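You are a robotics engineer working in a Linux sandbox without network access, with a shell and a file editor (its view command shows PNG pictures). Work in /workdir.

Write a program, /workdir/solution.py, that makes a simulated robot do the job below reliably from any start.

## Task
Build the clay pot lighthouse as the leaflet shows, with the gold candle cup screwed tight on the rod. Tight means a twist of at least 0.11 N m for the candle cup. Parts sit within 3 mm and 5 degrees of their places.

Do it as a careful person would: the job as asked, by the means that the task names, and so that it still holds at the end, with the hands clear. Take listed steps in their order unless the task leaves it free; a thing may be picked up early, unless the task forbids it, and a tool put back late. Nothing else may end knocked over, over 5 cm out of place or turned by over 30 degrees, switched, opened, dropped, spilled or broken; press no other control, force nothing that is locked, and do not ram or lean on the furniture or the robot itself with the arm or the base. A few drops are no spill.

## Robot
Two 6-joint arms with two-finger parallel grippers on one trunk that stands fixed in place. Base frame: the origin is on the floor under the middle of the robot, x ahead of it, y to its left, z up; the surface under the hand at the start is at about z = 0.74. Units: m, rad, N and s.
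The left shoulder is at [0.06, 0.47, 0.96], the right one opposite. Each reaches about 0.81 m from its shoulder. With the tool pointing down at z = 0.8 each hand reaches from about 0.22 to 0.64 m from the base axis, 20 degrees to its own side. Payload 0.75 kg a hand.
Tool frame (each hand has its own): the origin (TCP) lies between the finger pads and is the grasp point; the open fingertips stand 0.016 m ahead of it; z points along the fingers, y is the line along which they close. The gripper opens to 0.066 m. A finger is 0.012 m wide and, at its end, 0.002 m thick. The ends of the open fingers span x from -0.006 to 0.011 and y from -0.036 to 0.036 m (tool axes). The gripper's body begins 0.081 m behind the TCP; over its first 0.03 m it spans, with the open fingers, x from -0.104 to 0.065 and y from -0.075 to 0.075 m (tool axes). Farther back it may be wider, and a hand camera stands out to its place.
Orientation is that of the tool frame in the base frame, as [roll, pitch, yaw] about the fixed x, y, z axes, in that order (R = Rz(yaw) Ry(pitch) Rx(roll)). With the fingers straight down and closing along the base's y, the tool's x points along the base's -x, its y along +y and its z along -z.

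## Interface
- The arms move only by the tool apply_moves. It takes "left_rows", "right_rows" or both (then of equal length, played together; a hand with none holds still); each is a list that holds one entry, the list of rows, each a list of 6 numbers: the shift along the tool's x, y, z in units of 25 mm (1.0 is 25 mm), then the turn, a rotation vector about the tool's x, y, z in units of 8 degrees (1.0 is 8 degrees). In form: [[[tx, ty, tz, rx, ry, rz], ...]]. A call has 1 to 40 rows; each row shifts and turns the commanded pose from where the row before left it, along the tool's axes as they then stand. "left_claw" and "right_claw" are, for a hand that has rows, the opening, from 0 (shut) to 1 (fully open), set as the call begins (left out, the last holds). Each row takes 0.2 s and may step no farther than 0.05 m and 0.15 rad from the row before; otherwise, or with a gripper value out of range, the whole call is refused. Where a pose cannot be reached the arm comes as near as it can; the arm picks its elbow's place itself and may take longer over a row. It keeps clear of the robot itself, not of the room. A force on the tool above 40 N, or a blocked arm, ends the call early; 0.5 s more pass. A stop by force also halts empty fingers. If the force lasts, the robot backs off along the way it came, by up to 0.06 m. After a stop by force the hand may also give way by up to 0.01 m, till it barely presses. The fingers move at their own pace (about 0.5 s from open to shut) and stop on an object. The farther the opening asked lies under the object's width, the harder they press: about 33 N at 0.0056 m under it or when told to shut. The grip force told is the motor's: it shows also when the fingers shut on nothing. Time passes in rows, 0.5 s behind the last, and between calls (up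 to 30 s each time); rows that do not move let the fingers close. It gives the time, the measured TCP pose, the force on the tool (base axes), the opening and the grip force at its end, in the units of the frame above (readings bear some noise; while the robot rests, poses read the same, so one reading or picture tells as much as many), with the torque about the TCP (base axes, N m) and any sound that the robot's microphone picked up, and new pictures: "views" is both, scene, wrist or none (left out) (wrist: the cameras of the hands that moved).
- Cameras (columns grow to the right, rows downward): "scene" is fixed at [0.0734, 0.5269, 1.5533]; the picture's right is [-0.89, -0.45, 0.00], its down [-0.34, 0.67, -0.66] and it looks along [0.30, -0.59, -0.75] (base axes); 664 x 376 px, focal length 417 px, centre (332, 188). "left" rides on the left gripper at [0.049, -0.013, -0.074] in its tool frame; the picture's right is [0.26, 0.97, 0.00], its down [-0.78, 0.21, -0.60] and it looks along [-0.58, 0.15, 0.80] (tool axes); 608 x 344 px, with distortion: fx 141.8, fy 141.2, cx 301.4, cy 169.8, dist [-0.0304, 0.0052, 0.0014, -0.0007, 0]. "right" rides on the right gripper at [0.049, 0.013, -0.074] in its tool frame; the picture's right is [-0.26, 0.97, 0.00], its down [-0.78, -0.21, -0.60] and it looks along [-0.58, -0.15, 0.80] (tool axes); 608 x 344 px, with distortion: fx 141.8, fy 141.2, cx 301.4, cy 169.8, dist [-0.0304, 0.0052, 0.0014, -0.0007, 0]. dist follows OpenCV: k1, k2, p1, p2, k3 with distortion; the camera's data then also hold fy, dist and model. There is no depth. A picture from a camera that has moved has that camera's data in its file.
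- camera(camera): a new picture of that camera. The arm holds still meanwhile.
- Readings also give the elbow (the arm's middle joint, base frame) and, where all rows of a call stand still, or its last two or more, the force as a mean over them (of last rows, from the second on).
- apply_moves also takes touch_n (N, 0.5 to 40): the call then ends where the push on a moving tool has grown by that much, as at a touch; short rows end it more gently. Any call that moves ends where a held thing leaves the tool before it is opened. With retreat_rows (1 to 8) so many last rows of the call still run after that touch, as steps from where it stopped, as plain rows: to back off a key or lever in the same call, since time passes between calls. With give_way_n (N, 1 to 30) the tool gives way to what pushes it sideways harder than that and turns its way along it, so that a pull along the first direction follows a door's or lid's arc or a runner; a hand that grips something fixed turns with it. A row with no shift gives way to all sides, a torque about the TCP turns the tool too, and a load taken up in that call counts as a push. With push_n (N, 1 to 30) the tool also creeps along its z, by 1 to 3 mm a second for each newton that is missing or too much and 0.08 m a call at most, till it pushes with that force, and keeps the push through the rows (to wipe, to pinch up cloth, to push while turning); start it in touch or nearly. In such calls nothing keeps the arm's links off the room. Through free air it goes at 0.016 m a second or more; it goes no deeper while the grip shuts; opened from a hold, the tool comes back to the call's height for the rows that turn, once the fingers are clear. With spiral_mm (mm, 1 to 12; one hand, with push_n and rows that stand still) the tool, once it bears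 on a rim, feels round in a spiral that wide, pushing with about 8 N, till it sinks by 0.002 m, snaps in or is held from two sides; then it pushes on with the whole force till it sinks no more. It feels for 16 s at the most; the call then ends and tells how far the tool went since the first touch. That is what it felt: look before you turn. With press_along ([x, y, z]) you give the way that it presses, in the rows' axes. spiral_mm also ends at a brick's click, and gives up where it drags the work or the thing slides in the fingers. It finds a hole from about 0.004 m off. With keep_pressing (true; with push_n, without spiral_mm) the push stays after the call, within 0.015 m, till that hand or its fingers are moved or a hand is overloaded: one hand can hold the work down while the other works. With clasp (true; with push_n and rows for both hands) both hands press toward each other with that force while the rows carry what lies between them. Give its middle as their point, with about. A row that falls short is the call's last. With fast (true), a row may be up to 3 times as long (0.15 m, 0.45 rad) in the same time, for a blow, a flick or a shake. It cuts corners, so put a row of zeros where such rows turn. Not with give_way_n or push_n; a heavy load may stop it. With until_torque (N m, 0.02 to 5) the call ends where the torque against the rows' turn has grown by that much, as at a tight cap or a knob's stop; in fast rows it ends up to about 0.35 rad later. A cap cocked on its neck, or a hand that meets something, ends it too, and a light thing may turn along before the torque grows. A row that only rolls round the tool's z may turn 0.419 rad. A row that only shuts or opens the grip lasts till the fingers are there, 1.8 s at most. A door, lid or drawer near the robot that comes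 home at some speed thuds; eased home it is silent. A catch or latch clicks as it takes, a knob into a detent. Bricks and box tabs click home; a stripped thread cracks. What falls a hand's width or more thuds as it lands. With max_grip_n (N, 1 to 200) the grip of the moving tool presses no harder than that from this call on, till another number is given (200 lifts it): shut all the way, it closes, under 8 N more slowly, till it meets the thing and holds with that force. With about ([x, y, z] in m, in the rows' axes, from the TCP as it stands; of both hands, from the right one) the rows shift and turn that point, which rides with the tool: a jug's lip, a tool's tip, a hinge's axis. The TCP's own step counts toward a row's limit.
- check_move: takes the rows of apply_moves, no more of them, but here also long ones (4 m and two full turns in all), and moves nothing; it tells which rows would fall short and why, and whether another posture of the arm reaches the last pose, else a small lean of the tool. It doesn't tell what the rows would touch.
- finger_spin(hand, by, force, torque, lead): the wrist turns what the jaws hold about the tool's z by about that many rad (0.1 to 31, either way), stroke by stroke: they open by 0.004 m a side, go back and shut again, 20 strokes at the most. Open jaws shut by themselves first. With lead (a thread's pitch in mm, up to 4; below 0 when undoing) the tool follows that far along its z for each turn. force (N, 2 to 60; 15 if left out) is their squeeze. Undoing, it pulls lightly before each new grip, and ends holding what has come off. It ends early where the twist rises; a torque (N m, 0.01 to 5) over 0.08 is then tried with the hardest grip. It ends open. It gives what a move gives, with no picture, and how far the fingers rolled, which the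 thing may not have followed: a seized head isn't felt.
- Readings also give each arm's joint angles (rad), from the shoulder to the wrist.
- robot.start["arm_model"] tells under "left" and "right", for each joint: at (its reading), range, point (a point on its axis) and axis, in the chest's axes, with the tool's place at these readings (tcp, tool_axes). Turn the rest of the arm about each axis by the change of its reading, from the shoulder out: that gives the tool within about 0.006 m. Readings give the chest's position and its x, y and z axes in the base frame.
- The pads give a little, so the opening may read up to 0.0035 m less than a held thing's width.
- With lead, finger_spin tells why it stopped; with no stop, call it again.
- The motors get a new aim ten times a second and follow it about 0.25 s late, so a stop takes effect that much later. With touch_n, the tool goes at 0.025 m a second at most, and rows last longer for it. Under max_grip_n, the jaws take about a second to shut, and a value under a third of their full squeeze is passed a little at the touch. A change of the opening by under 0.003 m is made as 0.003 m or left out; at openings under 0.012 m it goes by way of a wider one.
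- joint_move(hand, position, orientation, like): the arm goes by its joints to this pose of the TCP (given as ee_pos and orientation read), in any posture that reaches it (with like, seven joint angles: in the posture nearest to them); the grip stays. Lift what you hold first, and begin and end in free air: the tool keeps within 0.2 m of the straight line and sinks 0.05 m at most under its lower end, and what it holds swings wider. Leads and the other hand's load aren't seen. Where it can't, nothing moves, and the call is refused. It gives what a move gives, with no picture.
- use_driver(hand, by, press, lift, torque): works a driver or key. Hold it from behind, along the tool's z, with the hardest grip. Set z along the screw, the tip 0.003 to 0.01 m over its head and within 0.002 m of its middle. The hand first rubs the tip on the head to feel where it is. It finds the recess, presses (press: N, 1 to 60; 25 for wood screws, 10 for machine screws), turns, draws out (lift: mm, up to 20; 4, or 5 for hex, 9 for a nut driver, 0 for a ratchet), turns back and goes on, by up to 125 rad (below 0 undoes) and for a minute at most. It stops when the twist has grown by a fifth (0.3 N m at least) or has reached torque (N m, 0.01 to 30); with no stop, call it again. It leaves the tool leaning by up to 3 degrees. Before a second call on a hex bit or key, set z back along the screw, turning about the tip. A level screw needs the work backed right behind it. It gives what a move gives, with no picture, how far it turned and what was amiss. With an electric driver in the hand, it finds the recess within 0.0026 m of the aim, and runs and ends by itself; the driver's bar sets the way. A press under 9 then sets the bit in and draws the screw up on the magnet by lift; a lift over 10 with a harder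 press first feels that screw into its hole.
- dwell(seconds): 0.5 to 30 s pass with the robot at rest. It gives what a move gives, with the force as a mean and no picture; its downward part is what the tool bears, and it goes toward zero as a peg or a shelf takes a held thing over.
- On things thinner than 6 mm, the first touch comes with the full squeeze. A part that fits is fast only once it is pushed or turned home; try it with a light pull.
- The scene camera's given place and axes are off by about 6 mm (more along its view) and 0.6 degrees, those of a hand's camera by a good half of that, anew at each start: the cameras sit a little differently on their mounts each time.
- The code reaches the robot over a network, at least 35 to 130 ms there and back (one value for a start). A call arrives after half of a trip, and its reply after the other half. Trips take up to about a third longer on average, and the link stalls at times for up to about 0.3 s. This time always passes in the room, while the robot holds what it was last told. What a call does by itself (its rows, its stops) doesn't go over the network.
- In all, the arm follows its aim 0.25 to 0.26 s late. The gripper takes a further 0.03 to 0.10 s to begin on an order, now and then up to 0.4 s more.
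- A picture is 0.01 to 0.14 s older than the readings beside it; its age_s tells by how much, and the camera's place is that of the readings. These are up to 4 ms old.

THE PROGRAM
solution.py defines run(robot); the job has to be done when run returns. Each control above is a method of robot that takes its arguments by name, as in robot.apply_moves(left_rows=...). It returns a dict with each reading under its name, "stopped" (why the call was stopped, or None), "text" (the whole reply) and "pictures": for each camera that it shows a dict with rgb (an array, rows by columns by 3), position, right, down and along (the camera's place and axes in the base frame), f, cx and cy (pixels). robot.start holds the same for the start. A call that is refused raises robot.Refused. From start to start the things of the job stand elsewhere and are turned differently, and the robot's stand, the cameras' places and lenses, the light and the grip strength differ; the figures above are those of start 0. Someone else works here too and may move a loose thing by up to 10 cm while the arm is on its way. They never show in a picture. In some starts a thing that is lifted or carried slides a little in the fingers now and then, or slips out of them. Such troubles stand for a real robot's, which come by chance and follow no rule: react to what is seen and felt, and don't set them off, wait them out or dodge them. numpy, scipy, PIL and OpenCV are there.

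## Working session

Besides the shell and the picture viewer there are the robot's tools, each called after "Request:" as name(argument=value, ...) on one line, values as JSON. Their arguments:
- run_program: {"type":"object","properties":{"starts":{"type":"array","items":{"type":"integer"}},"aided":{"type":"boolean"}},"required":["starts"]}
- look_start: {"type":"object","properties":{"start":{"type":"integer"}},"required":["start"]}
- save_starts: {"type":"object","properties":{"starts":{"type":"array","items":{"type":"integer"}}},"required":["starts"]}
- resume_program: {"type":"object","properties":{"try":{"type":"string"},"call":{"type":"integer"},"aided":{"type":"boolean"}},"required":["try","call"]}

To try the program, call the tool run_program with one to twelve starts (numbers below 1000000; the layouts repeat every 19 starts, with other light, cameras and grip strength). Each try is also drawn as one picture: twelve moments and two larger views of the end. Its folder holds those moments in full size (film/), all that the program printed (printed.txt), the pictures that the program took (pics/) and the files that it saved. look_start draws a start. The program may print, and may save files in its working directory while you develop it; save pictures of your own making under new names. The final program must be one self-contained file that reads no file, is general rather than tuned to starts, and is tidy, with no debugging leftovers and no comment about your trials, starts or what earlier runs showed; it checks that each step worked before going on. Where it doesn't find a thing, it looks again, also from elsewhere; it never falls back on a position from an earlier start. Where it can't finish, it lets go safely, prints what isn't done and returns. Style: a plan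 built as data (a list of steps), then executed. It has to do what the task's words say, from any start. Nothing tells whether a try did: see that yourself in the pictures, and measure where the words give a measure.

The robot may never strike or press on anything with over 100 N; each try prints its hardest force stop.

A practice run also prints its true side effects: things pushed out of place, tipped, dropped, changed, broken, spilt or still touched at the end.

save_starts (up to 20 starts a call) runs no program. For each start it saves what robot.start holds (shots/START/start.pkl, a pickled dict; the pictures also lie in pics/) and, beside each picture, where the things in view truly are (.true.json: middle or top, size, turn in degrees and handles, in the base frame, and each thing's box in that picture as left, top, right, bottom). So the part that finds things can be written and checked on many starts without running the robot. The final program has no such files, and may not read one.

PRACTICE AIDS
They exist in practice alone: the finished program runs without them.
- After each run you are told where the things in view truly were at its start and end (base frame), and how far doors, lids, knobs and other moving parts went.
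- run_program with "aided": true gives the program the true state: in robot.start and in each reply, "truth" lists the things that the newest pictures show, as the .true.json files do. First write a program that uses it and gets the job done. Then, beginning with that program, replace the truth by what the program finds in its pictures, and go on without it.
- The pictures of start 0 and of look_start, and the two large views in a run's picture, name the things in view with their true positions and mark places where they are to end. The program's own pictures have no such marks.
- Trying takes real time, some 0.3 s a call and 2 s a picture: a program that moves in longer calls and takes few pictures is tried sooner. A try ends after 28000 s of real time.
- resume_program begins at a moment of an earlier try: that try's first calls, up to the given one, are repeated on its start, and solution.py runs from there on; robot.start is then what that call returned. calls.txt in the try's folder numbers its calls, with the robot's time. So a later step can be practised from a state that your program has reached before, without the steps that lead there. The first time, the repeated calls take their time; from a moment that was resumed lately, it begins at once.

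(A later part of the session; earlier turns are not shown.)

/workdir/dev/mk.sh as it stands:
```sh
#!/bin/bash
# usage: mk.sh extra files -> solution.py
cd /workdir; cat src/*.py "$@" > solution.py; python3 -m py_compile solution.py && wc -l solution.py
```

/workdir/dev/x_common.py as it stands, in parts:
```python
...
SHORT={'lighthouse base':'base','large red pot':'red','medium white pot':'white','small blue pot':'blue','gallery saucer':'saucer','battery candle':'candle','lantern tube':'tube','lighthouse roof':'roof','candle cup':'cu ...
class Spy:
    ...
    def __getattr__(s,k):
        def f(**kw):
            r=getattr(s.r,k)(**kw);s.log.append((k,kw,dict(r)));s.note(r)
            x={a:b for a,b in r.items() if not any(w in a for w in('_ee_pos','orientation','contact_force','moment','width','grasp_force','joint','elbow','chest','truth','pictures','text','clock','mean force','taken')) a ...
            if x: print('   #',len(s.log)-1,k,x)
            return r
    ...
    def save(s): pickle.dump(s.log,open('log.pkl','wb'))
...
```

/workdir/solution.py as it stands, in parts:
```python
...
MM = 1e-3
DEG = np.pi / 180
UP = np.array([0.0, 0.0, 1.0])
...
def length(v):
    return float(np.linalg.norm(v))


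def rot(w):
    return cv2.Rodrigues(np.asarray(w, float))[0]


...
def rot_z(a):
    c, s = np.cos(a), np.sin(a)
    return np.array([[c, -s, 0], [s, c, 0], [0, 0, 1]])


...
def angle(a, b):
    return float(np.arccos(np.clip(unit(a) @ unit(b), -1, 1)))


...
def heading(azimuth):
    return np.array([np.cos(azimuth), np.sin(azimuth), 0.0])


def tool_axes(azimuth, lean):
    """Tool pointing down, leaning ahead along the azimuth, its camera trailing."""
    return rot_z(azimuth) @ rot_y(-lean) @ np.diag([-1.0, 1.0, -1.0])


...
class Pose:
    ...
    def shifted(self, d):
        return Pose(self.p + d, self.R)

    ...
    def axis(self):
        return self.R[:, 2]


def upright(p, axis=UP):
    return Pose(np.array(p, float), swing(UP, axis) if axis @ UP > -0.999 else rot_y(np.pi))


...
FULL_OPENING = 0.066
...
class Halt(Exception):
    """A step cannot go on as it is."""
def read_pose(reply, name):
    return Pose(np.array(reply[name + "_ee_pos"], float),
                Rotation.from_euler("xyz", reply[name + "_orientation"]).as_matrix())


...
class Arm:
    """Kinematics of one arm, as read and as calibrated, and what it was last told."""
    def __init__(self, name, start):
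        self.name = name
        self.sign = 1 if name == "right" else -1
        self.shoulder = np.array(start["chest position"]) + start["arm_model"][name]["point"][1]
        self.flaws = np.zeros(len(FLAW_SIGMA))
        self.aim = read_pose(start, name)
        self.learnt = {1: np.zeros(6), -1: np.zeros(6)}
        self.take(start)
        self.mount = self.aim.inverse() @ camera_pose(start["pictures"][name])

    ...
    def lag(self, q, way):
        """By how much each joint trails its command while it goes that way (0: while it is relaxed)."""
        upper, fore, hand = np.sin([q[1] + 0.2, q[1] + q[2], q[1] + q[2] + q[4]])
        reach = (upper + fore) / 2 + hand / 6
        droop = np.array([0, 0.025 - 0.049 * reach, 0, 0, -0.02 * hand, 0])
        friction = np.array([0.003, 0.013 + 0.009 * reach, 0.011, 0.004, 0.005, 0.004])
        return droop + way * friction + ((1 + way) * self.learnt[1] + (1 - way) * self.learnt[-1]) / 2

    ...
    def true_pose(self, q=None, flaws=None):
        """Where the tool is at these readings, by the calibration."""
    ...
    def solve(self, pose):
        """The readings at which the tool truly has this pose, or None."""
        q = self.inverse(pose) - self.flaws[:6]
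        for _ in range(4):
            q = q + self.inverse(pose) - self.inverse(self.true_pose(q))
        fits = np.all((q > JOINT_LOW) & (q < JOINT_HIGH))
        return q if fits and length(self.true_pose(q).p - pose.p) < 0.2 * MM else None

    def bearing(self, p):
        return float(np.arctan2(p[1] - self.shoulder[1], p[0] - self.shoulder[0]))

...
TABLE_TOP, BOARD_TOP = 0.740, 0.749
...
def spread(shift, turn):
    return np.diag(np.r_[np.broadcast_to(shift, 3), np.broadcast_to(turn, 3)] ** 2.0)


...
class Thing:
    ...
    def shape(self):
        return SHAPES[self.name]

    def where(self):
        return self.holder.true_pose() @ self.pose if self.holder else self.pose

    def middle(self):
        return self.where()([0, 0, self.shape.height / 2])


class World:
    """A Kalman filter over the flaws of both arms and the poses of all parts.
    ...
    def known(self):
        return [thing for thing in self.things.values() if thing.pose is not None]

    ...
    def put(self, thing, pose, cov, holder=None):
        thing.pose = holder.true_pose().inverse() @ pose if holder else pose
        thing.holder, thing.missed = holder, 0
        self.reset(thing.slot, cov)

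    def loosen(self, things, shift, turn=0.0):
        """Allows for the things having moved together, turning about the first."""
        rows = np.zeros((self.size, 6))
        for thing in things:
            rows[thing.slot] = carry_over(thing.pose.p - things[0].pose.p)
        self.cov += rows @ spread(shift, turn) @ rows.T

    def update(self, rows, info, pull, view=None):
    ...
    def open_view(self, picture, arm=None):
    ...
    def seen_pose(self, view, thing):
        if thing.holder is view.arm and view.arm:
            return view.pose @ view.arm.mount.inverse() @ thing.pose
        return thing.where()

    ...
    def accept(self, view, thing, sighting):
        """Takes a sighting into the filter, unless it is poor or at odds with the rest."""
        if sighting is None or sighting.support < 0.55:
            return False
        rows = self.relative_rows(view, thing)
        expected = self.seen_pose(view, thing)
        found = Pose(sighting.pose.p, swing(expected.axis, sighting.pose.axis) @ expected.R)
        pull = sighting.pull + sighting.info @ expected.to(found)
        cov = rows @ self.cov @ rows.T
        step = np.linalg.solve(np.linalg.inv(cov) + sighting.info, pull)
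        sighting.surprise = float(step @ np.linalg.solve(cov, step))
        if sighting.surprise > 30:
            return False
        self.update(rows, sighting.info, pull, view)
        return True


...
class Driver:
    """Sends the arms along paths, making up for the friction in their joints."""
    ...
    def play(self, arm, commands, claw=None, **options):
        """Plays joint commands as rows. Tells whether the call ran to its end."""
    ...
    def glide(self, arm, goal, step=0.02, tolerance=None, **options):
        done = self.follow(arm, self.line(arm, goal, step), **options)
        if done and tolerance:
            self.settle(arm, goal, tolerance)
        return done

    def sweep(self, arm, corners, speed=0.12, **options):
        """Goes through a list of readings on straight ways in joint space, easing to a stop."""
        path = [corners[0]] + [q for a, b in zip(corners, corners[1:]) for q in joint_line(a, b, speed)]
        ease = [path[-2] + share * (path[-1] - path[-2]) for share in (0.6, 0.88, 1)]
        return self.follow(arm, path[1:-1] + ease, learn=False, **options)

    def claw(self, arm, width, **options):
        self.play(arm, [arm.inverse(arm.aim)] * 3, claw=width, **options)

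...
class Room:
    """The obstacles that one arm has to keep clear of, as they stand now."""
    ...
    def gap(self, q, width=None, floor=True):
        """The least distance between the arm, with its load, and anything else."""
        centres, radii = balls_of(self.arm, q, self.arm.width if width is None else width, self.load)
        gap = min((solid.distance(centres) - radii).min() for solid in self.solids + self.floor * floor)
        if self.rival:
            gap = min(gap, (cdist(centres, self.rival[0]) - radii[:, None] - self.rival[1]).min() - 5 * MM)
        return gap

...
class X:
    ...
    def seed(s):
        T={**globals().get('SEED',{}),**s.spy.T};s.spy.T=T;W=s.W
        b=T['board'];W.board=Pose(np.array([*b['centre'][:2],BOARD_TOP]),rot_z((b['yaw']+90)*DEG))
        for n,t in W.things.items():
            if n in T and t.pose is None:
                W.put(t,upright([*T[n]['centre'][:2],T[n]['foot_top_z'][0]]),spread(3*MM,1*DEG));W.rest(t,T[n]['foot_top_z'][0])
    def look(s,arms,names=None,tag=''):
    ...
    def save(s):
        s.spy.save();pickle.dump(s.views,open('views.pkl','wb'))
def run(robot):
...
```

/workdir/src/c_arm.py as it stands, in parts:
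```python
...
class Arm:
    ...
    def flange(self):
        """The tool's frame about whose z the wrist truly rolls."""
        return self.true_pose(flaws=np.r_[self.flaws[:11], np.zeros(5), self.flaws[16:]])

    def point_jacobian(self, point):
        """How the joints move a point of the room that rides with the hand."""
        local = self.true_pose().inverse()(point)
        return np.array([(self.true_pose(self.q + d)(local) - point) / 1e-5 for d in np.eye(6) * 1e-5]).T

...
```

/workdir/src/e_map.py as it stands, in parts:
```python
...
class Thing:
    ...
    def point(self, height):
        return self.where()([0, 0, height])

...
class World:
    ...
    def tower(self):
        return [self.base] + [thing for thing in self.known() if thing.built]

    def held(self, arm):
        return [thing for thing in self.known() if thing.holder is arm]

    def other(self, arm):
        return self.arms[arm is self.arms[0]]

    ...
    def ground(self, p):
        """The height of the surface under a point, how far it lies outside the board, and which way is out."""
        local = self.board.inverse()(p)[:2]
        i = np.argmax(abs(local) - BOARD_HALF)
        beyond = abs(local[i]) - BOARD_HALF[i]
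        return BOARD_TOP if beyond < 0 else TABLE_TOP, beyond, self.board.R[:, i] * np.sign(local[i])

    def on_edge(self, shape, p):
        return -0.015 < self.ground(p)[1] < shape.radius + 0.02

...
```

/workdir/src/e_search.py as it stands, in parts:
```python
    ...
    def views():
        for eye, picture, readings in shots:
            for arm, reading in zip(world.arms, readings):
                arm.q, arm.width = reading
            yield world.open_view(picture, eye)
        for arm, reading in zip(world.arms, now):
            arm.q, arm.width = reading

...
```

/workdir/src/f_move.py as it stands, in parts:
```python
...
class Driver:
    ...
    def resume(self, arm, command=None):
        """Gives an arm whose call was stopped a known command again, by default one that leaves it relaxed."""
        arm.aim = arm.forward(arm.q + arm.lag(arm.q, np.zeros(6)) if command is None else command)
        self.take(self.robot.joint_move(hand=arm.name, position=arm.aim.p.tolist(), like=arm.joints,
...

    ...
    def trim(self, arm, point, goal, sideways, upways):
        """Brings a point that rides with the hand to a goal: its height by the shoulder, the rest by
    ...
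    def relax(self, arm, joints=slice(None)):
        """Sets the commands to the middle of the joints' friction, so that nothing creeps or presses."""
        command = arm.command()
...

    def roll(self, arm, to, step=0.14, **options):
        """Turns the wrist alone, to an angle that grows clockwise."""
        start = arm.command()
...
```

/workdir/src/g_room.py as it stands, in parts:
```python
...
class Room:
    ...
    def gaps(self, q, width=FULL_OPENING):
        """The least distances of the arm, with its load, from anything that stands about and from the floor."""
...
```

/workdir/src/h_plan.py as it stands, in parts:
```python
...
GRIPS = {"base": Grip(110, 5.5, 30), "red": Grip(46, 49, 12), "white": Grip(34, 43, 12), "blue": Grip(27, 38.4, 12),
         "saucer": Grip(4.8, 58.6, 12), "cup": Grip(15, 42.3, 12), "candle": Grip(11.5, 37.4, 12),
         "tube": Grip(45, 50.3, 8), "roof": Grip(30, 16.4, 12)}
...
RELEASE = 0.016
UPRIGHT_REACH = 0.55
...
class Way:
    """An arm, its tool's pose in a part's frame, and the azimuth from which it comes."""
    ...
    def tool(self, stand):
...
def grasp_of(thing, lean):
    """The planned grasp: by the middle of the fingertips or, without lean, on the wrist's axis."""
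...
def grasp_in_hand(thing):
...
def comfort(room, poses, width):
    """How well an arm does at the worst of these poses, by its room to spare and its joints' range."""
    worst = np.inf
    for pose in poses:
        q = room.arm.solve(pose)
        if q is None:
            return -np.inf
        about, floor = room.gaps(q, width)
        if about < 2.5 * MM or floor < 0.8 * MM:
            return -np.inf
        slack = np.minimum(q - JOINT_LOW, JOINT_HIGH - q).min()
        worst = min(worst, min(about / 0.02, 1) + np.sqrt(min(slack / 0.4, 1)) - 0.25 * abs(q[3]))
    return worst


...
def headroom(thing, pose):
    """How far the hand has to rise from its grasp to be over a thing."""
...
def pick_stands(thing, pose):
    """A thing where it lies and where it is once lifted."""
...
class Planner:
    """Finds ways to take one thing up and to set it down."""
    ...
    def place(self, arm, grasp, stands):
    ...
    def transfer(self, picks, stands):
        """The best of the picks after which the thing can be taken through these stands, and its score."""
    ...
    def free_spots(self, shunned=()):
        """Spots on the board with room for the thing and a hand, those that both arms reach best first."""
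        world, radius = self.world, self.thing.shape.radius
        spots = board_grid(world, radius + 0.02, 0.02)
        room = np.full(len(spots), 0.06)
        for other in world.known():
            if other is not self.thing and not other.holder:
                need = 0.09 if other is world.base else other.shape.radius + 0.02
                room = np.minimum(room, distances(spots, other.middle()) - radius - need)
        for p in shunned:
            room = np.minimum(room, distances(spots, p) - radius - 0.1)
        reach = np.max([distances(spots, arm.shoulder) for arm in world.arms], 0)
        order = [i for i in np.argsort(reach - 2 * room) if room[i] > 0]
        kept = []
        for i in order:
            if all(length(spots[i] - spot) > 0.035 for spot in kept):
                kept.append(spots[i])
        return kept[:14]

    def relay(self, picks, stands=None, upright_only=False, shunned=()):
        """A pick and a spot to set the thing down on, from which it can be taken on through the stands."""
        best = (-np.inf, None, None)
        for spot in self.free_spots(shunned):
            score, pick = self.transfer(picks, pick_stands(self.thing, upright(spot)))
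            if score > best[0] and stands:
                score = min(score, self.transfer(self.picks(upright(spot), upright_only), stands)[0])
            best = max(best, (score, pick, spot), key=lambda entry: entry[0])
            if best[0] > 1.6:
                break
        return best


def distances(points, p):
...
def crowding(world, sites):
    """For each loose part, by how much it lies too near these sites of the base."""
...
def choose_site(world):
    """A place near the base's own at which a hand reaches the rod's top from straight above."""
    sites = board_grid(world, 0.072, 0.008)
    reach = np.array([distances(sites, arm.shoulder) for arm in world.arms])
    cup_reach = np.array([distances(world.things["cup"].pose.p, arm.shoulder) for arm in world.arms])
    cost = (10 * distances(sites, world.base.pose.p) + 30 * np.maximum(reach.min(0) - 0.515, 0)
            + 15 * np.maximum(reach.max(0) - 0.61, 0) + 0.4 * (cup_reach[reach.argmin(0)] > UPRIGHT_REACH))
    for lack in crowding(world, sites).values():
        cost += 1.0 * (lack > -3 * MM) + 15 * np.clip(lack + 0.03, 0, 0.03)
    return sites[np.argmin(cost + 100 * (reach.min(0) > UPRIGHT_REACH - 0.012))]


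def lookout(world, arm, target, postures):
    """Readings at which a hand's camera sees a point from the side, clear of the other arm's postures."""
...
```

```bash
cd /workdir && python3 - <<'E'
def sub(f,a,b,cnt=1):
    s=open(f).read()
    assert a in s,(f,a)
    open(f,'w').write(s.replace(a,b,cnt))
sub('src/h_plan.py','min(about / 0.02, 1)','min(about / 0.012, 1)')
sub('src/h_plan.py','return kept[:14]','return kept')
sub('src/h_plan.py','(10 * distances(sites, world.base.pose.p)','(14 * distances(sites, world.base.pose.p)')
sub('src/h_plan.py','''            score, pick = self.transfer(picks, pick_stands(self.thing, upright(spot)))
            if score > best[0] and stands:
                score = min(score, self.transfer(self.picks(upright(spot), upright_only), stands)[0])
            best = max(best, (score, pick, spot), key=lambda entry: entry[0])
            if best[0] > 1.6:
                break
''','''            onward = self.transfer(self.picks(upright(spot), upright_only), stands)[0] if stands else np.inf
            if onward > best[0]:
                score, pick = self.transfer(picks, pick_stands(self.thing, upright(spot)))
                best = max(best, (min(score, onward), pick, spot), key=lambda entry: entry[0])
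            if best[0] > 1.5:
                break
''')
E
cat > src/i_build.py <<'E'


# ---------------------------------------------------------------- doing the steps

@dataclass
class Fit:
    """Where a part goes, in mm: its mouth has to pass the gate on the part that guides it, and its foot
    comes to rest at the seat over the base's foot. Play is how far it can then be off the axis."""
    part: str
    guide: str
    gate: float
    mouth: float
    seat: float
    play: float
    threaded: bool = False


# For each round of looking about: how far ahead and how far to their own sides the left and right hands go.
STATIONS = [((0.31, 0.28), (0.31, 0.10)), ((0.42, 0.30), (0.42, 0.10)),
            ((0.42, 0.10), (0.42, 0.36)), ((0.31, 0.10), (0.31, 0.36))]
PECKS = [np.zeros(3)] * 2 + [r * MM * heading(a + r) for r in (0.9, 1.7) for a in np.array([0, 2, 4, 1, 3, 5]) * np.pi / 3]
CUP_TIGHT, TIGHT_TWIST, ROLL_RANGE = 151 * MM, 0.2, 2.7


class Builder:
    def __init__(self, robot):
        self.driver = Driver(robot)
        self.arms = self.driver.arms
        self.world = World(self.arms)
        self.things = self.world.things
        self.first_pictures = robot.start["pictures"]

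    # Looking

    def look(self, arms, things=None):
        """Follows things in new pictures of these hands. Gives those that were seen."""
        pictures, seen = self.driver.pictures(arms), set()
        self.views = {}
        for arm in arms:
            for thing in self.world.held(arm):
                self.world.loosen([thing], 0.1 * MM, 0.2 * DEG)
        for arm in arms:
            view = self.views[arm.name] = self.world.open_view(pictures[arm.name], arm)
            for thing in sorted(things or self.world.known(),
                                key=lambda t: (t.holder is not arm, angle(t.middle() - view.pose.p, view.pose.axis))):
                if track(self.world, view, thing):
                    seen.add(thing)
        return seen

    def visit(self, arm, ahead, aside):
        room = Room(self.world, arm)
        for height, lean in itertools.product((0.98, 1.03, 1.08), (ahead * 70 - 14, 22)):
            q = arm.solve(Pose(np.array([ahead, -aside * arm.sign, height]), tool_axes(0, lean * DEG)))
            if q is not None and room.gap(q) > 0.03:
                return self.travel(arm, q)

    def survey(self):
        """Finds every thing whose place isn't known, looking again from elsewhere and for any posture."""
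        for offset in (0, 0.05, -0.04):
            missing = [thing for thing in self.things.values() if thing.pose is None]
            if not missing:
                return
            shots = []
            for stations in STATIONS:
                for arm, (ahead, aside) in sorted(zip(self.arms, stations), key=lambda entry: -entry[1][1]):
                    self.visit(arm, ahead + offset / 2, aside + offset)
                pictures = self.driver.pictures(self.arms)
                shots += [(arm, pictures[arm.name], [(a.q, a.width) for a in self.arms]) for arm in self.arms]
            if self.world.board is None:
                for arm in self.arms:
                    calibrate_mount(arm, [self.first_pictures[arm.name]] + [shot[1] for shot in shots if shot[0] is arm])
            map_out(self.world, shots)
            for thing in missing:
                thing.upset |= thing.pose is None and offset != 0
        missing = [thing.name for thing in self.things.values() if thing.pose is None]
        if missing:
            raise Halt("nowhere in sight: " + ", ".join(missing))

    def forget(self, thing, reason):
        thing.pose = thing.holder = None
        thing.built = False
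        raise Halt(f"the {thing.name} {reason}")

    # Moving

    def travel(self, arm, goal, **options):
        q = arm.solve(goal) if isinstance(goal, Pose) else goal
        route = None if q is None else Room(self.world, arm).route(q)
        if route is None:
            raise Halt(f"the {arm.name} arm finds no way")
        self.driver.sweep(arm, route, 0.07 if self.world.held(arm) else 0.11, **options)

    def park(self, arm):
        pose = Pose(np.array([0.33, -0.36 * arm.sign, 1.02]), tool_axes(0, 8 * DEG))
        if length(arm.true_pose().p - pose.p) > 0.03:
            self.travel(arm, pose)

    def withdraw(self, arm):
        """Draws open fingers back from what stands between them."""
        pose = arm.true_pose()
        back = -pose.axis * 0.05
        for way in (back, back - 0.02 * heading(arm.bearing(pose.p)), back / 2):
            if arm.solve(pose.shifted(way)) is not None:
                return self.driver.glide(arm, pose.shifted(way), claw=FULL_OPENING, learn=False)

    def close_in(self, arm, goal, sideways=0.7 * MM, upways=1.2 * MM):
        tip = [0, 0, 16 * MM]
        self.driver.glide(arm, goal, 0.006)
        self.driver.trim(arm, arm.true_pose()(tip), goal(tip), sideways, upways)

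    # Taking up and setting down

    def approach(self, thing, way):
        """Brings the open hand over a thing. Tells whether it still lies as it did when the way was chosen."""
        arm, planned = way.arm, thing.pose
        self.park(self.world.other(arm))
        self.travel(arm, way.tool(pick_stands(thing, planned)[1]), claw=FULL_OPENING)
        seen = thing in self.look([arm])
        if not seen or thing.upset or self.world.on_edge(thing.shape, thing.middle()):
            seen = refind(self.world, self.views[arm.name], thing) or seen
        if not seen:
            self.forget(thing, "is not where it was")
        return self.still_suits(thing, way, planned)

    def still_suits(self, thing, way, planned):
        room = Room(self.world, way.arm, skip=[thing])
        return (length(thing.pose.p - planned.p) < 0.03 and angle(thing.pose.axis, planned.axis) < 12 * DEG
                and np.isfinite(comfort(room, [way.tool(thing.pose)], FULL_OPENING)))

    def pick(self, thing, way):
        """Takes a thing up. Tells whether it did; if not, the thing needs another way."""
        if not self.approach(thing, way):
            return False
        arm, grip, planned = way.arm, GRIPS[thing.name], thing.pose
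        for rise in (headroom(thing, planned) + 0.012, 0):
            before = thing.pose
            self.close_in(arm, way.tool(thing.pose).shifted(rise * UP), upways=(3 if rise else 1.2) * MM)
            seen = self.look([arm], None if rise else [thing])
            if thing.missed or not self.still_suits(thing, way, planned) or not rise and length(thing.pose.p - before.p) > 5 * MM:
                self.withdraw(arm)
                return False
        tip = [0, 0, 16 * MM]
        self.driver.trim(arm, arm.true_pose()(tip), way.tool(thing.pose)(tip), 0.7 * MM, 1.5 * MM)
        self.driver.claw(arm, 0, max_grip_n=grip.force)
        if abs(arm.width - grip.width * MM) > 5 * MM:
            raise Halt(f"the fingers missed the {thing.name}")
        self.world.put(thing, thing.pose, spread(1.5 * MM, 3 * DEG), arm)
        self.driver.glide(arm, way.tool(pick_stands(thing, thing.where())[1]), 0.008, learn=False)
        self.check_hold(thing)
        return True

    def check_hold(self, thing, arms=(), things=None):
        """Looks at a held thing and halts if it has left the fingers."""
        arm = thing.holder
        seen = self.look([arm, *arms], things)
        if arm.width < (GRIPS[thing.name].width - 5) * MM * 0.7:
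            thing.upset = True
            self.forget(thing, "slipped out of the fingers")
        return seen

    def carrying(self, thing, foot, azimuth):
        """The pose of the tool at which its load stands upright on that point."""
        return Way(0, thing.holder, grasp_in_hand(thing), azimuth).tool(upright(foot))

    def placing(self, thing, stands):
        way = Planner(self.world, thing).place(thing.holder, grasp_in_hand(thing), stands)
        if not np.isfinite(way.score):
            raise Halt(f"the {thing.name} cannot be set down as it is held")
        return way.azimuth

    def lower(self, thing, foot, azimuth):
        """Lowers a held thing straight down till it stands on a point, or goes no farther."""
        arm = thing.holder
        while thing.point(0)[2] > foot[2] + 0.016:
            height = thing.point(0)[2]
            self.driver.glide(arm, self.carrying(thing, np.r_[foot[:2], max(height - 0.03, foot[2] + 0.01)], azimuth),
                              0.004, learn=False)
            if thing.point(0)[2] > height - 1 * MM:
                break
        for press in (0, 2, 4, 6):
            self.driver.glide(arm, self.carrying(thing, np.r_[foot[:2], max(thing.point(0)[2] - 0.016, foot[2]) - press * MM],
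                                                 azimuth), 0.002, learn=False)
            if thing.point(0)[2] < foot[2] + 0.8 * MM:
                break

    def release(self, thing):
        arm, pose = thing.holder, thing.where()
        self.driver.relax(arm)
        self.driver.claw(arm, arm.width + RELEASE)
        self.world.put(thing, pose, spread(2 * MM, 2 * DEG))

    def set_down(self, thing, spot):
        arm = thing.holder
        stands = pick_stands(thing, upright(spot))
        azimuth = self.placing(thing, stands)
        self.travel(arm, self.carrying(thing, stands[1].p, azimuth))
        self.check_hold(thing)
        room = Room(self.world, arm)
        if room.gaps(arm.solve(self.carrying(thing, spot, azimuth)), arm.width)[0] < 3 * MM:
            raise Halt("something is in the way")
        self.driver.glide(arm, self.carrying(thing, spot + 0.014 * UP, azimuth), 0.008)
        self.check_hold(thing)
        self.lower(thing, spot - 1 * MM * UP, azimuth)
        self.release(thing)
        self.world.lay(thing, upright(spot), 2.5 * MM)
        thing.upset = False
        self.withdraw(arm)
        if thing not in self.look([arm]):
            thing.upset = True
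            self.forget(thing, "does not stand where it was set down")

    def put_aside(self, thing, stands=None, upright_only=False, shunned=()):
        """Moves a thing to a free spot on the board."""
        planner = Planner(self.world, thing)
        picks = [Way(2, thing.holder, grasp_in_hand(thing))] if thing.holder else planner.picks(thing.pose)
        _, pick, spot = planner.relay(picks, stands, upright_only, shunned)
        if pick is None:
            _, pick, spot = planner.relay(picks, shunned=shunned)
        if pick is None:
            raise Halt(f"the {thing.name} cannot be moved")
        if thing.holder or self.pick(thing, pick):
            self.set_down(thing, spot)

    def fetch(self, thing, stands, upright_only=False):
        """Ends with the thing in a hand that can take it through the stands, if need be by way of a free spot."""
        for _ in range(8):
            planner = Planner(self.world, thing)
            if thing.holder:
                grasp = grasp_in_hand(thing)
                true_enough = angle(grasp.axis, -UP) < 3 * DEG and length(grasp([0, 0, 16 * MM])[:2]) < 2 * MM
                if np.isfinite(planner.place(thing.holder, grasp, stands()).score) and (true_enough or not upright_only):
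                    return
            elif not upright_only or angle(thing.pose.axis, UP) < 8 * DEG:
                score, pick = planner.transfer(planner.picks(thing.pose, upright_only), stands())
                if score > 0.9:
                    self.pick(thing, pick)
                    continue
            self.put_aside(thing, stands(), upright_only)
        raise Halt(f"the {thing.name} could not be taken up")

    # The steps

    def site(self):
        """Puts the base where a hand can turn the cup from straight above."""
        world, base = self.world, self.world.base
        for _ in range(8):
            if not base.holder and min(distances(base.pose.p, arm.shoulder) for arm in self.arms) < UPRIGHT_REACH:
                return
            site = choose_site(world)
            crowd = [thing for thing, lack in crowding(world, site).items() if lack > 0]
            if crowd and not base.holder:
                self.put_aside(crowd[0], shunned=[site])
            else:
                self.fetch(base, lambda: pick_stands(base, upright(site)))
                self.set_down(base, site)
        raise Halt("the base finds no place")

    def top(self):
        return max(thing.point(thing.shape.height)[2] for thing in self.world.tower())

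    def watch(self, arm, target, postures=()):
        """Brings a hand's camera beside the tower, once it has seen where the tower stands."""
        for _ in range(2):
            self.look([arm])
            before = self.world.base.pose.p
            self.travel(arm, lookout(self.world, arm, target(), postures))
            if not self.look([arm]) & set(self.world.tower()):
                raise Halt("the tower is not in sight")
            if length(self.world.base.pose.p - before) < 0.015:
                return

    def mount(self, fit):
        world, thing, guide = self.world, self.things[fit.part], self.things[fit.guide]
        if thing.built:
            return

        def stands():
            return [upright(world.base.point(fit.seat * MM)), upright(np.r_[world.base.pose.p[:2], self.top() + 0.028])]

        self.fetch(thing, stands, fit.threaded)
        arm, watcher = thing.holder, world.other(thing.holder)
        azimuth = self.placing(thing, stands())
        postures = [arm.solve(self.carrying(thing, stand.p, azimuth)) for stand in stands()]
        postures += [np.r_[postures[0][:5], roll] for roll in np.linspace(-3, 3, 13) if fit.threaded]
        self.watch(watcher, lambda: guide.point((fit.gate - fit.mouth / 2) * MM), postures + [arm.q])
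        self.travel(arm, self.carrying(thing, stands()[1].p, azimuth))
        self.check_hold(thing, [watcher])
        self.enter(thing, fit, azimuth)
        if fit.threaded:
            self.start_thread(thing)
        else:
            self.lower(thing, self.aim_point(fit, fit.seat * MM), azimuth)
        self.release(thing)
        self.withdraw(arm)
        self.check_seat(fit)

    def aim_point(self, fit, height):
        """The point at a height on which a part is aimed: on its guide's axis, or near it toward the rod's."""
        on_rod, on_guide = self.world.base.point(height), self.things[fit.guide].point(fit.gate * MM)
        return np.r_[on_guide[:2] + (on_rod - on_guide)[:2] * (0.7 if fit.guide == "tube" else 0), on_rod[2]]

    def enter(self, thing, fit, azimuth):
        """Gets the mouth of a held part past its gate: aims by both cameras, dips, and aims anew where it is blocked."""
        arm, driver, world = thing.holder, self.driver, self.world
        near = [thing] + world.tower()

        def gate():
            return self.aim_point(fit, self.things[fit.guide].point(fit.gate * MM)[2] - world.base.pose.p[2])

        def mouth():
            return thing.point(fit.mouth * MM)

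        def fall():
            way = arm.point_jacobian(mouth())[:, 1]
            return way / -way[2]

        depth = min(5 * MM, 0.55 * (gate()[2] - world.base.point((fit.seat + fit.mouth) * MM)[2]))
        for hover in (0.02, 0.008):
            if mouth()[2] > gate()[2] + hover + 3 * MM:
                driver.glide(arm, self.carrying(thing, gate() + (hover - fit.mouth * MM) * UP, azimuth), 0.005)
                if hover > 0.01:
                    self.check_hold(thing, [world.other(arm)], near)
        for peck in PECKS:
            driver.relax(arm, [0, 2, 3, 4, 5])
            for _ in range(4):
                self.check_hold(thing, [world.other(arm)], near)
                height = mouth()[2] - gate()[2]
                goal = gate() + peck - fall() * (height if 2.5 * MM < height < 9 * MM else 5.5 * MM)
                if length(goal - mouth()) < 0.4 * MM:
                    break
                driver.trim(arm, mouth(), goal, 0.3 * MM, 2 * MM)
            if self.dip(arm, mouth, gate()[2] - depth):
                self.check_hold(thing, [world.other(arm)], near)
                if mouth()[2] < gate()[2] - depth + 1 * MM:
                    return
            driver.trim(arm, mouth(), mouth() - fall() * (gate()[2] + 5.5 * MM - mouth()[2]), 2 * MM, 2 * MM)
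            world.loosen(world.tower(), np.array([1, 1, 0]) * MM)
        raise Halt(f"the {thing.name} does not go onto the {fit.guide}")

    def dip(self, arm, point, height):
        """Lowers the hand by its shoulder alone till a point is under a height. Tells whether it got there."""
        rate = -arm.point_jacobian(point())[2, 1]
        command = arm.command()
        command[1] = max(command[1], arm.q[1] + arm.lag(arm.q, np.ones(6))[1])
        while point()[2] > height:
            ahead = (command[1] - arm.q[1] - arm.lag(arm.q, np.ones(6))[1]) * rate
            if ahead > 7 * MM:
                return False
            start, command = command, command + np.eye(6)[1] * np.clip(point()[2] - height + 1 * MM, 2 * MM, 4 * MM) / rate
            self.driver.play(arm, np.linspace(start, command, 3))
        return True

    def start_thread(self, cup):
        self.driver.roll(cup.holder, -ROLL_RANGE)
        self.driver.roll(cup.holder, ROLL_RANGE)

    def check_seat(self, fit):
        """Looks whether a part sits at its place, and counts it to the tower if so."""
        world, thing = self.world, self.things[fit.part]
        world.loosen(world.tower(), np.array([1.5, 1.5, 0]) * MM)
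        for part in world.tower()[1:]:
            world.loosen([part], np.array([0.3, 0.3, 0.1]) * MM, 0.2 * DEG)
        world.put(thing, upright(world.base.point(fit.seat * MM)), spread(3 * MM, 4 * DEG))
        thing.built = True
        seen = self.look(self.arms, world.tower())
        off = thing.pose.p - world.base.point(fit.seat * MM)
        tilt = angle(thing.pose.axis, world.base.pose.axis)
        print(f"{thing.name}: {length(off[:2]) / MM:.1f} mm off the axis, {off[2] / MM:+.1f} mm high, {tilt / DEG:.1f} degrees")
        if thing not in seen:
            thing.upset = True
            self.forget(thing, "is not on the tower")
        if length(off) > 2.8 * MM or tilt > 4.5 * DEG:
            thing.built = False
            raise Halt(f"the {thing.name} does not sit at its place")
        if not fit.threaded:
            world.tie(thing, fit.seat * MM, fit.play * MM)

    def centre_on(self, arm, cup):
        """Brings the open hand's own axis onto that of the cup."""
        for _ in range(4):
            self.look([arm], self.world.tower())
            goal, tip = cup.point(GRIPS["cup"].tip * MM + 1 * MM), arm.flange()([0, 0, 16 * MM])
            if length((goal - tip)[:2]) < 0.6 * MM and abs((goal - tip)[2]) < 3 * MM:
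                return
            self.driver.trim(arm, tip, goal, 0.4 * MM, 2.5 * MM)

    def screw(self):
        world, driver, cup = self.world, self.driver, self.things["cup"]
        arm = min(self.arms, key=lambda arm: distances(cup.pose.p, arm.shoulder))
        way = Way(0, arm, grasp_of(cup, 0), arm.bearing(cup.pose.p))
        driver.glide(arm, way.tool(upright(cup.pose.p + 0.02 * UP)))
        self.look([arm], world.tower())
        self.close_in(arm, way.tool(upright(cup.pose.p)))
        for _ in range(14):
            driver.relax(arm)
            driver.roll(arm, -ROLL_RANGE)
            self.centre_on(arm, cup)
            driver.relax(arm)
            driver.claw(arm, 0, max_grip_n=10)
            command = arm.command()
            command[1] += 0.015
            driver.play(arm, [command])
            try:
                driver.roll(arm, ROLL_RANGE, until_torque=0.1)
            except Stop as stop:
                print(stop)
                driver.resume(arm, np.r_[command[:5], arm.q[5]])
                return
            driver.relax(arm)
            driver.claw(arm, FULL_OPENING)
            world.loosen([cup], np.array([0.2, 0.2, 1]) * MM, 0.3 * DEG)
            world.loosen(world.tower(), np.array([1.5, 1.5, 0]) * MM)

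    def recover(self, halt):
        """Gets both hands into free air after a step has halted."""
        if isinstance(halt, Stop):
            self.driver.resume(halt.arm)
        for arm in self.arms:
            for thing in self.world.held(arm):
                if arm.width < (GRIPS[thing.name].width - 5) * MM * 0.7 or "left" in str(halt):
                    thing.pose = thing.holder = None
                    thing.upset = True
            if not self.world.held(arm):
                self.driver.claw(arm, FULL_OPENING)
                if Room(self.world, arm).gap(arm.q) < 0.02:
                    self.withdraw(arm)
        self.survey()
E
cat > src/j_run.py <<'E'


# ---------------------------------------------------------------- the plan

ROD_TOP = 161.5
PLAN = [
    ("find the parts", Builder.survey),
    ("set up the base", Builder.site),
    ("put on the red pot", Builder.mount, Fit("red", "base", ROD_TOP, 53, 20, 0.7)),
    ("put on the white pot", Builder.mount, Fit("white", "base", ROD_TOP, 45, 68, 0.7)),
    ("put on the blue pot", Builder.mount, Fit("blue", "base", ROD_TOP, 37, 108, 0.7)),
    ("put on the saucer", Builder.mount, Fit("saucer", "base", ROD_TOP, 0, 148, 0.7)),
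    ("start the cup on the rod", Builder.mount, Fit("cup", "base", ROD_TOP, 0, 157.5, 0.3, threaded=True)),
    ("screw the cup tight", Builder.screw),
    ("put the candle in the cup", Builder.mount, Fit("candle", "cup", 23.3, 0, 166, 0.7)),
    ("put the tube over the candle", Builder.mount, Fit("tube", "cup", 23.3, 0, 151, 1.2)),
    ("put the roof on the tube", Builder.mount, Fit("roof", "tube", 61.2, 0, 202.4, 1.5)),
]
ATTEMPTS = 5


def run(robot):
    builder = Builder(robot)
    for number, (title, action, *arguments) in enumerate(PLAN):
        halt = None
        for _ in range(ATTEMPTS):
            try:
                if halt:
                    builder.recover(halt)
                action(builder, *arguments)
                break
            except Halt as trouble:
                halt = trouble
                print(f"{title}: {halt}")
        else:
            print("Not done:", "; ".join(step[0] for step in PLAN[number:]))
            return
E
cat > dev/x_dev.py <<'E'


# ======== development wrapper
import base64, zlib, traceback, sys
_Builder=Builder
def short(v): return '['+' '.join('%.1f'%x for x in v)+']'
class DevBuilder(_Builder):
    rec=[]
    def n(s): return len(s.driver.robot.log)-1
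    def look(s,arms,things=None):
        global track
        notes=[];real=track
        def spy(w,v,t):
            sg=[];acc=w.accept
            def a2(v,t,g):
                ok=acc(v,t,g);sg.append(('+' if ok else '-')+('%.2f/%.0f'%(g.support,getattr(g,'surprise',0)) if g else ''));return ok
            w.accept=a2
            try: r=real(w,v,t)
            finally: del w.accept
            if sg: notes.append(f'{v.arm.name[0]}:{t.name[:3]}'+''.join(sg))
            return r
        track=spy
        try: seen=_Builder.look(s,arms,things)
        finally: track=real
        W=s.world;T=s.driver.robot.T
        print(f'   look {s.n()} {sys._getframe(1).f_code.co_name}',' '.join(notes))
        for t in W.known():
            if t.holder and t.name in T:
                d=(t.middle()-W.base.middle())*1e3 if W.base.pose else np.zeros(3);tr=(np.array(T[t.name]['centre'])-T['base']['centre'])*1e3
                print(f'      {t.name} vs base est {short(d)} true {short(tr)} tilt {angle(t.where().axis,UP)/DEG:.1f}/{T[t.name]["tilt"]} inhand {short(t.pose.p*1e3)} {short(t.pose.axis*57.3)} w {t.holder.width}')
        for name,v in s.views.items():
            s.rec.append((s.n(),name,'',(v.pose.p,v.pose.R),{t.name:(W.seen_pose(v,t).p,t.where().R) for t in W.known()},np.packbits(v.mask)))
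        return seen
    def pick(s,t,way):
        print(f'  pick {t.name} {way.arm.name} lean {angle(way.grasp.axis,-UP)/DEG:.0f} turn {(way.azimuth-way.arm.bearing(t.pose.p))/DEG:.0f} score {way.score:.2f} @{s.n()}');return _Builder.pick(s,t,way)
    def set_down(s,t,spot):
        print(f'  set_down {t.name} {spot} @{s.n()}');return _Builder.set_down(s,t,spot)
    def dip(s,arm,point,h):
        p0=point();r=_Builder.dip(s,arm,point,h);print(f'   dip {r} moved {short((point()-p0)*1e3)} left {(point()[2]-h)*1e3:.1f} @{s.n()}');return r
    def release(s,t):
        print(f'   release {t.name} foot {(t.point(0)[2]-BOARD_TOP)*1e3:.1f} true',s.driver.robot.T.get(t.name,{}).get('foot_top_z'),f'@{s.n()}');return _Builder.release(s,t)
    def report(s):
        T=s.driver.robot.T
        print('  truth',' '.join(f"{n}{short((np.array(T[n]['centre'])-T['base']['centre'])[:2]*1e3)}z{(T[n]['foot_top_z'][0]-.749)*1e3:.0f}t{T[n]['tilt']}" for n,t in s.things.items() if n in T and t.built),'| err',' '.join(f"{n[:3]}{length(t.middle()-T[n]['centre'])*1e3:.0f}" if t.pose else n+':none' for n,t in s.things.items() if n in T))
    def dump(s):
        W=s.world;P=lambda p:None if p is None else (p.p,p.R)
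        return dict(cov=W.cov,board=P(W.board),arms=[(a.flaws,P(a.mount),P(a.aim),a.learnt,a.shoulder) for a in s.arms],things={n:(P(t.pose),t.holder and t.holder.name,t.built,t.upset) for n,t in s.things.items()},T=s.driver.robot.T)
def restore(robot,st):
    start=dict(robot.start);pic=dict(position=[0,0,0],right=[1,0,0],down=[0,1,0],along=[0,0,1])
    start['pictures']={'left':pic,'right':pic};start['arm_model']={n:{'point':[0,a[4]-np.array(start['chest position'])]} for n,a in zip(('left','right'),st['arms'])}
    robot.start=start;b=DevBuilder(robot);W=b.world;P=lambda p:None if p is None else Pose(*p);W.cov=st['cov'];W.board=P(st['board']);robot.T.update(st['T'])
    for a,(f,m,aim,l,_) in zip(b.arms,st['arms']): a.flaws,a.mount,a.aim,a.learnt=f,P(m),P(aim),l
    for n,(p,h,bu,u) in st['things'].items():
        t=W.things[n];t.pose,t.built,t.upset=P(p),bu,u;t.holder=next((a for a in b.arms if a.name==h),None)
    return b
def run(robot):
    spy=Spy(robot);first=0;states={}
    if 'STATE' in globals():
        first,st=pickle.loads(zlib.decompress(base64.b64decode(STATE)));b=restore(spy,st)
    else: b=DevBuilder(spy)
    try:
        for number,(title,action,*arguments) in enumerate(PLAN):
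            if number<first: continue
            if number>globals().get('LAST',99): break
            print(f'== {number} {title} @{b.n()} t={spy.log[-1][2]["clock"]}');states[number]=(b.n(),pickle.dumps(b.dump()));halt=None
            for _ in range(globals().get('TRIES',ATTEMPTS)):
                try:
                    if halt: b.recover(halt)
                    getattr(b,action.__name__)(*arguments);break
                except Halt as e:
                    halt=e;print(f'!! {title}: {e} @{b.n()}')
            else: print('GAVE UP');break
            b.report()
        else: print('ALL DONE')
        states[number+1 if number==len(PLAN)-1 else number]=(b.n(),pickle.dumps(b.dump()))
    except Exception: print(traceback.format_exc())
    finally:
        spy.save();pickle.dump(b.rec,open('views.pkl','wb'));pickle.dump(states,open('states.pkl','wb'))
E
cat > dev/state.py <<'E'
# state.py run step -> tmp/state.py ; prints the call to resume at
import sys,pickle,base64,zlib
S=pickle.load(open(f'/workdir/runs/{sys.argv[1]}/states.pkl','rb'));n,st=S[int(sys.argv[2])]
open('/workdir/tmp/state.py','w').write('\nSTATE=%r\n'%base64.b64encode(zlib.compress(pickle.dumps((int(sys.argv[2]),pickle.loads(st))))));print('call',n)
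E
cat > dev/mock.py <<'E'
# runs solution.py against a perfect blind robot: only to catch coding errors
import sys,os,pickle,copy
os.makedirs('/workdir/tmp/mock',exist_ok=True);os.chdir('/workdir/tmp/mock')
exec(compile(open('/workdir/solution.py').read(),'solution.py','exec'))
k=int(sys.argv[1]);import glob
L=pickle.load(open(sorted(glob.glob(f'/workdir/runs/01[45]_start{k}/log.pkl'))[-1],'rb'))
TT={}
for _,_,r in L[::-1]:
    for t in r.get('truth',[]) or []:
        if t['name'] in SHORT: TT[SHORT[t['name']]]=t
class Mock:
    Refused=ValueError
    def __init__(s):
        s.start=L[0][2];s.P={n:read_pose(s.start,n) for n in('left','right')};s.w={'left':.066,'right':.066}
    def reply(s):
        r=dict(s.start)
        for n in s.P: r[n+'_ee_pos']=s.P[n].p;r[n+'_orientation']=Rotation.from_matrix(s.P[n].R).as_euler('xyz');r[n+'_width']=s.w[n]
        del r['arm_model'];r['stopped']=None;r['truth']=[]
        return r
    def apply_moves(s,**k):
        for n in s.P:
            for row in k.get(n+'_rows',[[]])[0]:
                s.P[n]=s.P[n]@Pose(np.array(row[:3])*.025,rot(np.array(row[3:])*8*DEG))
            if n+'_claw' in k: s.w[n]=k[n+'_claw']*.066 or GRIPS[CUR[0]].width*MM
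        return s.reply()
    def __getattr__(s,k): return lambda **kw:s.reply()
CUR=['cup']
Arm.lag=lambda s,q,w:np.zeros(6)
def track(w,v,t): return True
def refind(*a): return True
def calibrate_mount(*a): pass
def map_out(W,shots):
    b=TT['board'];W.board=Pose(np.array([*b['centre'][:2],BOARD_TOP]),rot_z((b['yaw']+90)*DEG))
    for n,t in W.things.items():
        c=np.array(TT[n]['centre']);ti=TT[n]['tilt']*DEG;ax=np.cos(ti)*UP+np.sin(ti)*W.ground(c)[2]
        if t.pose is None: W.put(t,upright(c-ax*t.shape.height/2,ax) if ti else upright([*c[:2],TT[n]['foot_top_z'][0]]),spread(1*MM,1*DEG))
_p=_Builder.pick
def pick(s,t,w): CUR[0]=t.name;return _p(s,t,w)
_Builder.pick=pick
Spy.save=lambda s:None
run(Mock())
E
export OMP_NUM_THREADS=1 OPENBLAS_NUM_THREADS=1; dev/mk.sh dev/x_common.py dev/x_dev.py && time python3 dev/mock.py 2 | grep -v "look\|vs base" | head -70
```

```text
2017 solution.py
== 0 find the parts @0 t=0.0
  truth  | err bas0 red0 whi0 blu0 sau0 cup1 can1 tub1 roo0
== 1 set up the base @12 t=0.0
  pick base right lean 15 turn 0 score 2.00 @12
  set_down base [ 0.417 -0.069  0.749] @22
   release base foot -1.0 true [0.749, 0.91] @27
  truth  | err bas29 red0 whi0 blu0 sau0 cup1 can1 tub1 roo0
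== 2 put on the red pot @31 t=0.0
  pick red left lean 30 turn -50 score 1.61 @31
   dip True moved [-0.6 0.9 -14.3] left -1.0 @57
   release red foot 20.0 true [0.749, 0.805] @62
red: 0.0 mm off the axis, +0.0 mm high, 0.0 degrees
  truth red[79.0 244.0]z0t0 | err bas29 red286 whi0 blu0 sau0 cup1 can1 tub1 roo0
== 3 put on the white pot @66 t=0.0
  pick white right lean 5 turn 0 score 1.91 @66
   dip True moved [-0.8 -0.9 -14.1] left -1.0 @92
   release white foot 68.0 true [0.749, 0.797] @95
white: 0.0 mm off the axis, +0.0 mm high, 0.0 degrees
  truth red[79.0 244.0]z0t0 white[-67.0 -141.0]z0t0 | err bas29 red286 whi145 blu0 sau0 cup1 can1 tub1 roo0
== 4 put on the blue pot @99 t=0.0
  pick blue right lean 10 turn 0 score 1.96 @99
   dip True moved [-0.8 -0.9 -14.1] left -1.0 @125
   release blue foot 108.0 true [0.749, 0.789] @127
blue: 0.0 mm off the axis, +0.0 mm high, 0.0 degrees
  truth red[79.0 244.0]z0t0 white[-67.0 -141.0]z0t0 blue[-117.0 -19.0]z0t0 | err bas29 red286 whi145 blu153 sau0 cup1 can1 tub1 roo0
== 5 put on the saucer @131 t=0.0
  pick saucer right lean 5 turn 0 score 1.91 @131
   dip True moved [-0.8 -0.9 -14.1] left -1.0 @157
   release saucer foot 148.0 true [0.749, 0.761] @159
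saucer: 0.0 mm off the axis, +0.0 mm high, 0.0 degrees
  truth red[79.0 244.0]z0t0 white[-67.0 -141.0]z0t0 blue[-117.0 -19.0]z0t0 saucer[45.0 -155.0]z0t0 | err bas29 red286 whi145 blu153 sau202 cup1 can1 tub1 roo0
== 6 start the cup on the rod @163 t=0.0
  pick cup left lean 20 turn 70 score 1.70 @163
  set_down cup [0.267 0.003 0.749] @173
   release cup foot -1.0 true [0.74, 0.763] @178
  pick cup right lean 0 turn 90 score 1.70 @182
   dip True moved [-0.7 -0.8 -11.2] left -1.0 @207
   release cup foot 158.3 true [0.74, 0.763] @210
cup: 0.0 mm off the axis, +0.0 mm high, 0.0 degrees
  truth red[79.0 244.0]z0t0 white[-67.0 -141.0]z0t0 blue[-117.0 -19.0]z0t0 saucer[45.0 -155.0]z0t0 cup[-23.0 293.0]z-9t0 | err bas29 red286 whi145 blu153 sau202 cup362 can1 tub1 roo0
== 7 screw the cup tight @214 t=0.0
  truth red[79.0 244.0]z0t0 white[-67.0 -141.0]z0t0 blue[-117.0 -19.0]z0t0 saucer[45.0 -155.0]z0t0 cup[-23.0 293.0]z-9t0 | err bas29 red286 whi145 blu153 sau202 cup362 can1 tub1 roo0
== 8 put the candle in the cup @370 t=0.0
  pick candle right lean 5 turn 0 score 1.91 @370
   dip True moved [-0.5 -0.6 -14.0] left -1.0 @394
   release candle foot 166.0 true [0.74, 0.773] @396
candle: 0.0 mm off the axis, +0.0 mm high, 0.0 degrees
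  truth red[79.0 244.0]z0t0 white[-67.0 -141.0]z0t0 blue[-117.0 -19.0]z0t0 saucer[45.0 -155.0]z0t0 cup[-23.0 293.0]z-9t0 candle[107.0 -349.0]z-9t0 | err bas29 red286 whi145 blu153 sau202 cup362 can384 tub1 roo0
== 9 put the tube over the candle @400 t=0.0
  pick tube right lean 30 turn 0 score 1.57 @400
   dip True moved [-0.5 -0.6 -14.0] left -1.0 @424
   release tube foot 150.9 true [0.749, 0.81] @427
tube: 0.0 mm off the axis, +0.0 mm high, 0.0 degrees
  truth red[79.0 244.0]z0t0 white[-67.0 -141.0]z0t0 blue[-117.0 -19.0]z0t0 saucer[45.0 -155.0]z0t0 cup[-23.0 293.0]z-9t0 candle[107.0 -349.0]z-9t0 tube[-34.0 158.0]z0t0 | err bas29 red286 whi145 blu153 sau202 cup362 can384 tub241 roo0
== 10 put the roof on the tube @431 t=0.0
  pick roof right lean 5 turn 0 score 1.79 @431
   dip True moved [0.0 0.0 -14.0] left -1.0 @455
   release roof foot 202.4 true [0.74, 0.782] @457
roof: 0.0 mm off the axis, +0.0 mm high, 0.0 degrees
  truth red[79.0 244.0]z0t0 white[-67.0 -141.0]z0t0 blue[-117.0 -19.0]z0t0 saucer[45.0 -155.0]z0t0 cup[-23.0 293.0]z-9t0 candle[107.0 -349.0]z-9t0 tube[-34.0 158.0]z0t0 roof[-11.0 -342.0]z-9t0 | err bas29 red286 whi145 blu153 sau202 cup362 can384 tub241 roo379
ALL DONE
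real	0m6.578s
user	0m6.425s
sys	0m0.140s
```

```bash
cd /workdir && cat > tmp/opt.py <<'E'
LAST=6;TRIES=3
E
python3 - <<'E'
s=open('/workdir/dev/x_dev.py').read()
s=s.replace("import base64, zlib, traceback, sys\n","import base64, zlib, traceback, sys, builtins\n_LOG=[]\ndef print(*a,**k):\n    t=' '.join(map(str,a));_LOG.append(t)\n    if t.startswith(('!!','GAVE','ALL','Trace')): builtins.print(t)\n")
s=s.replace("        spy.save();pickle","        open('dev.txt','w').write('\\n'.join(_LOG)+'\\n');spy.save();pickle")
open('/workdir/dev/x_dev.py','w').write(s)
s=open('/workdir/dev/mock.py').read()
s+="builtins.print(open('dev.txt').read())\n"
open('/workdir/dev/mock.py','w').write(s)
E
dev/mk.sh dev/x_common.py tmp/opt.py dev/x_dev.py
```

```text
2022 solution.py
```

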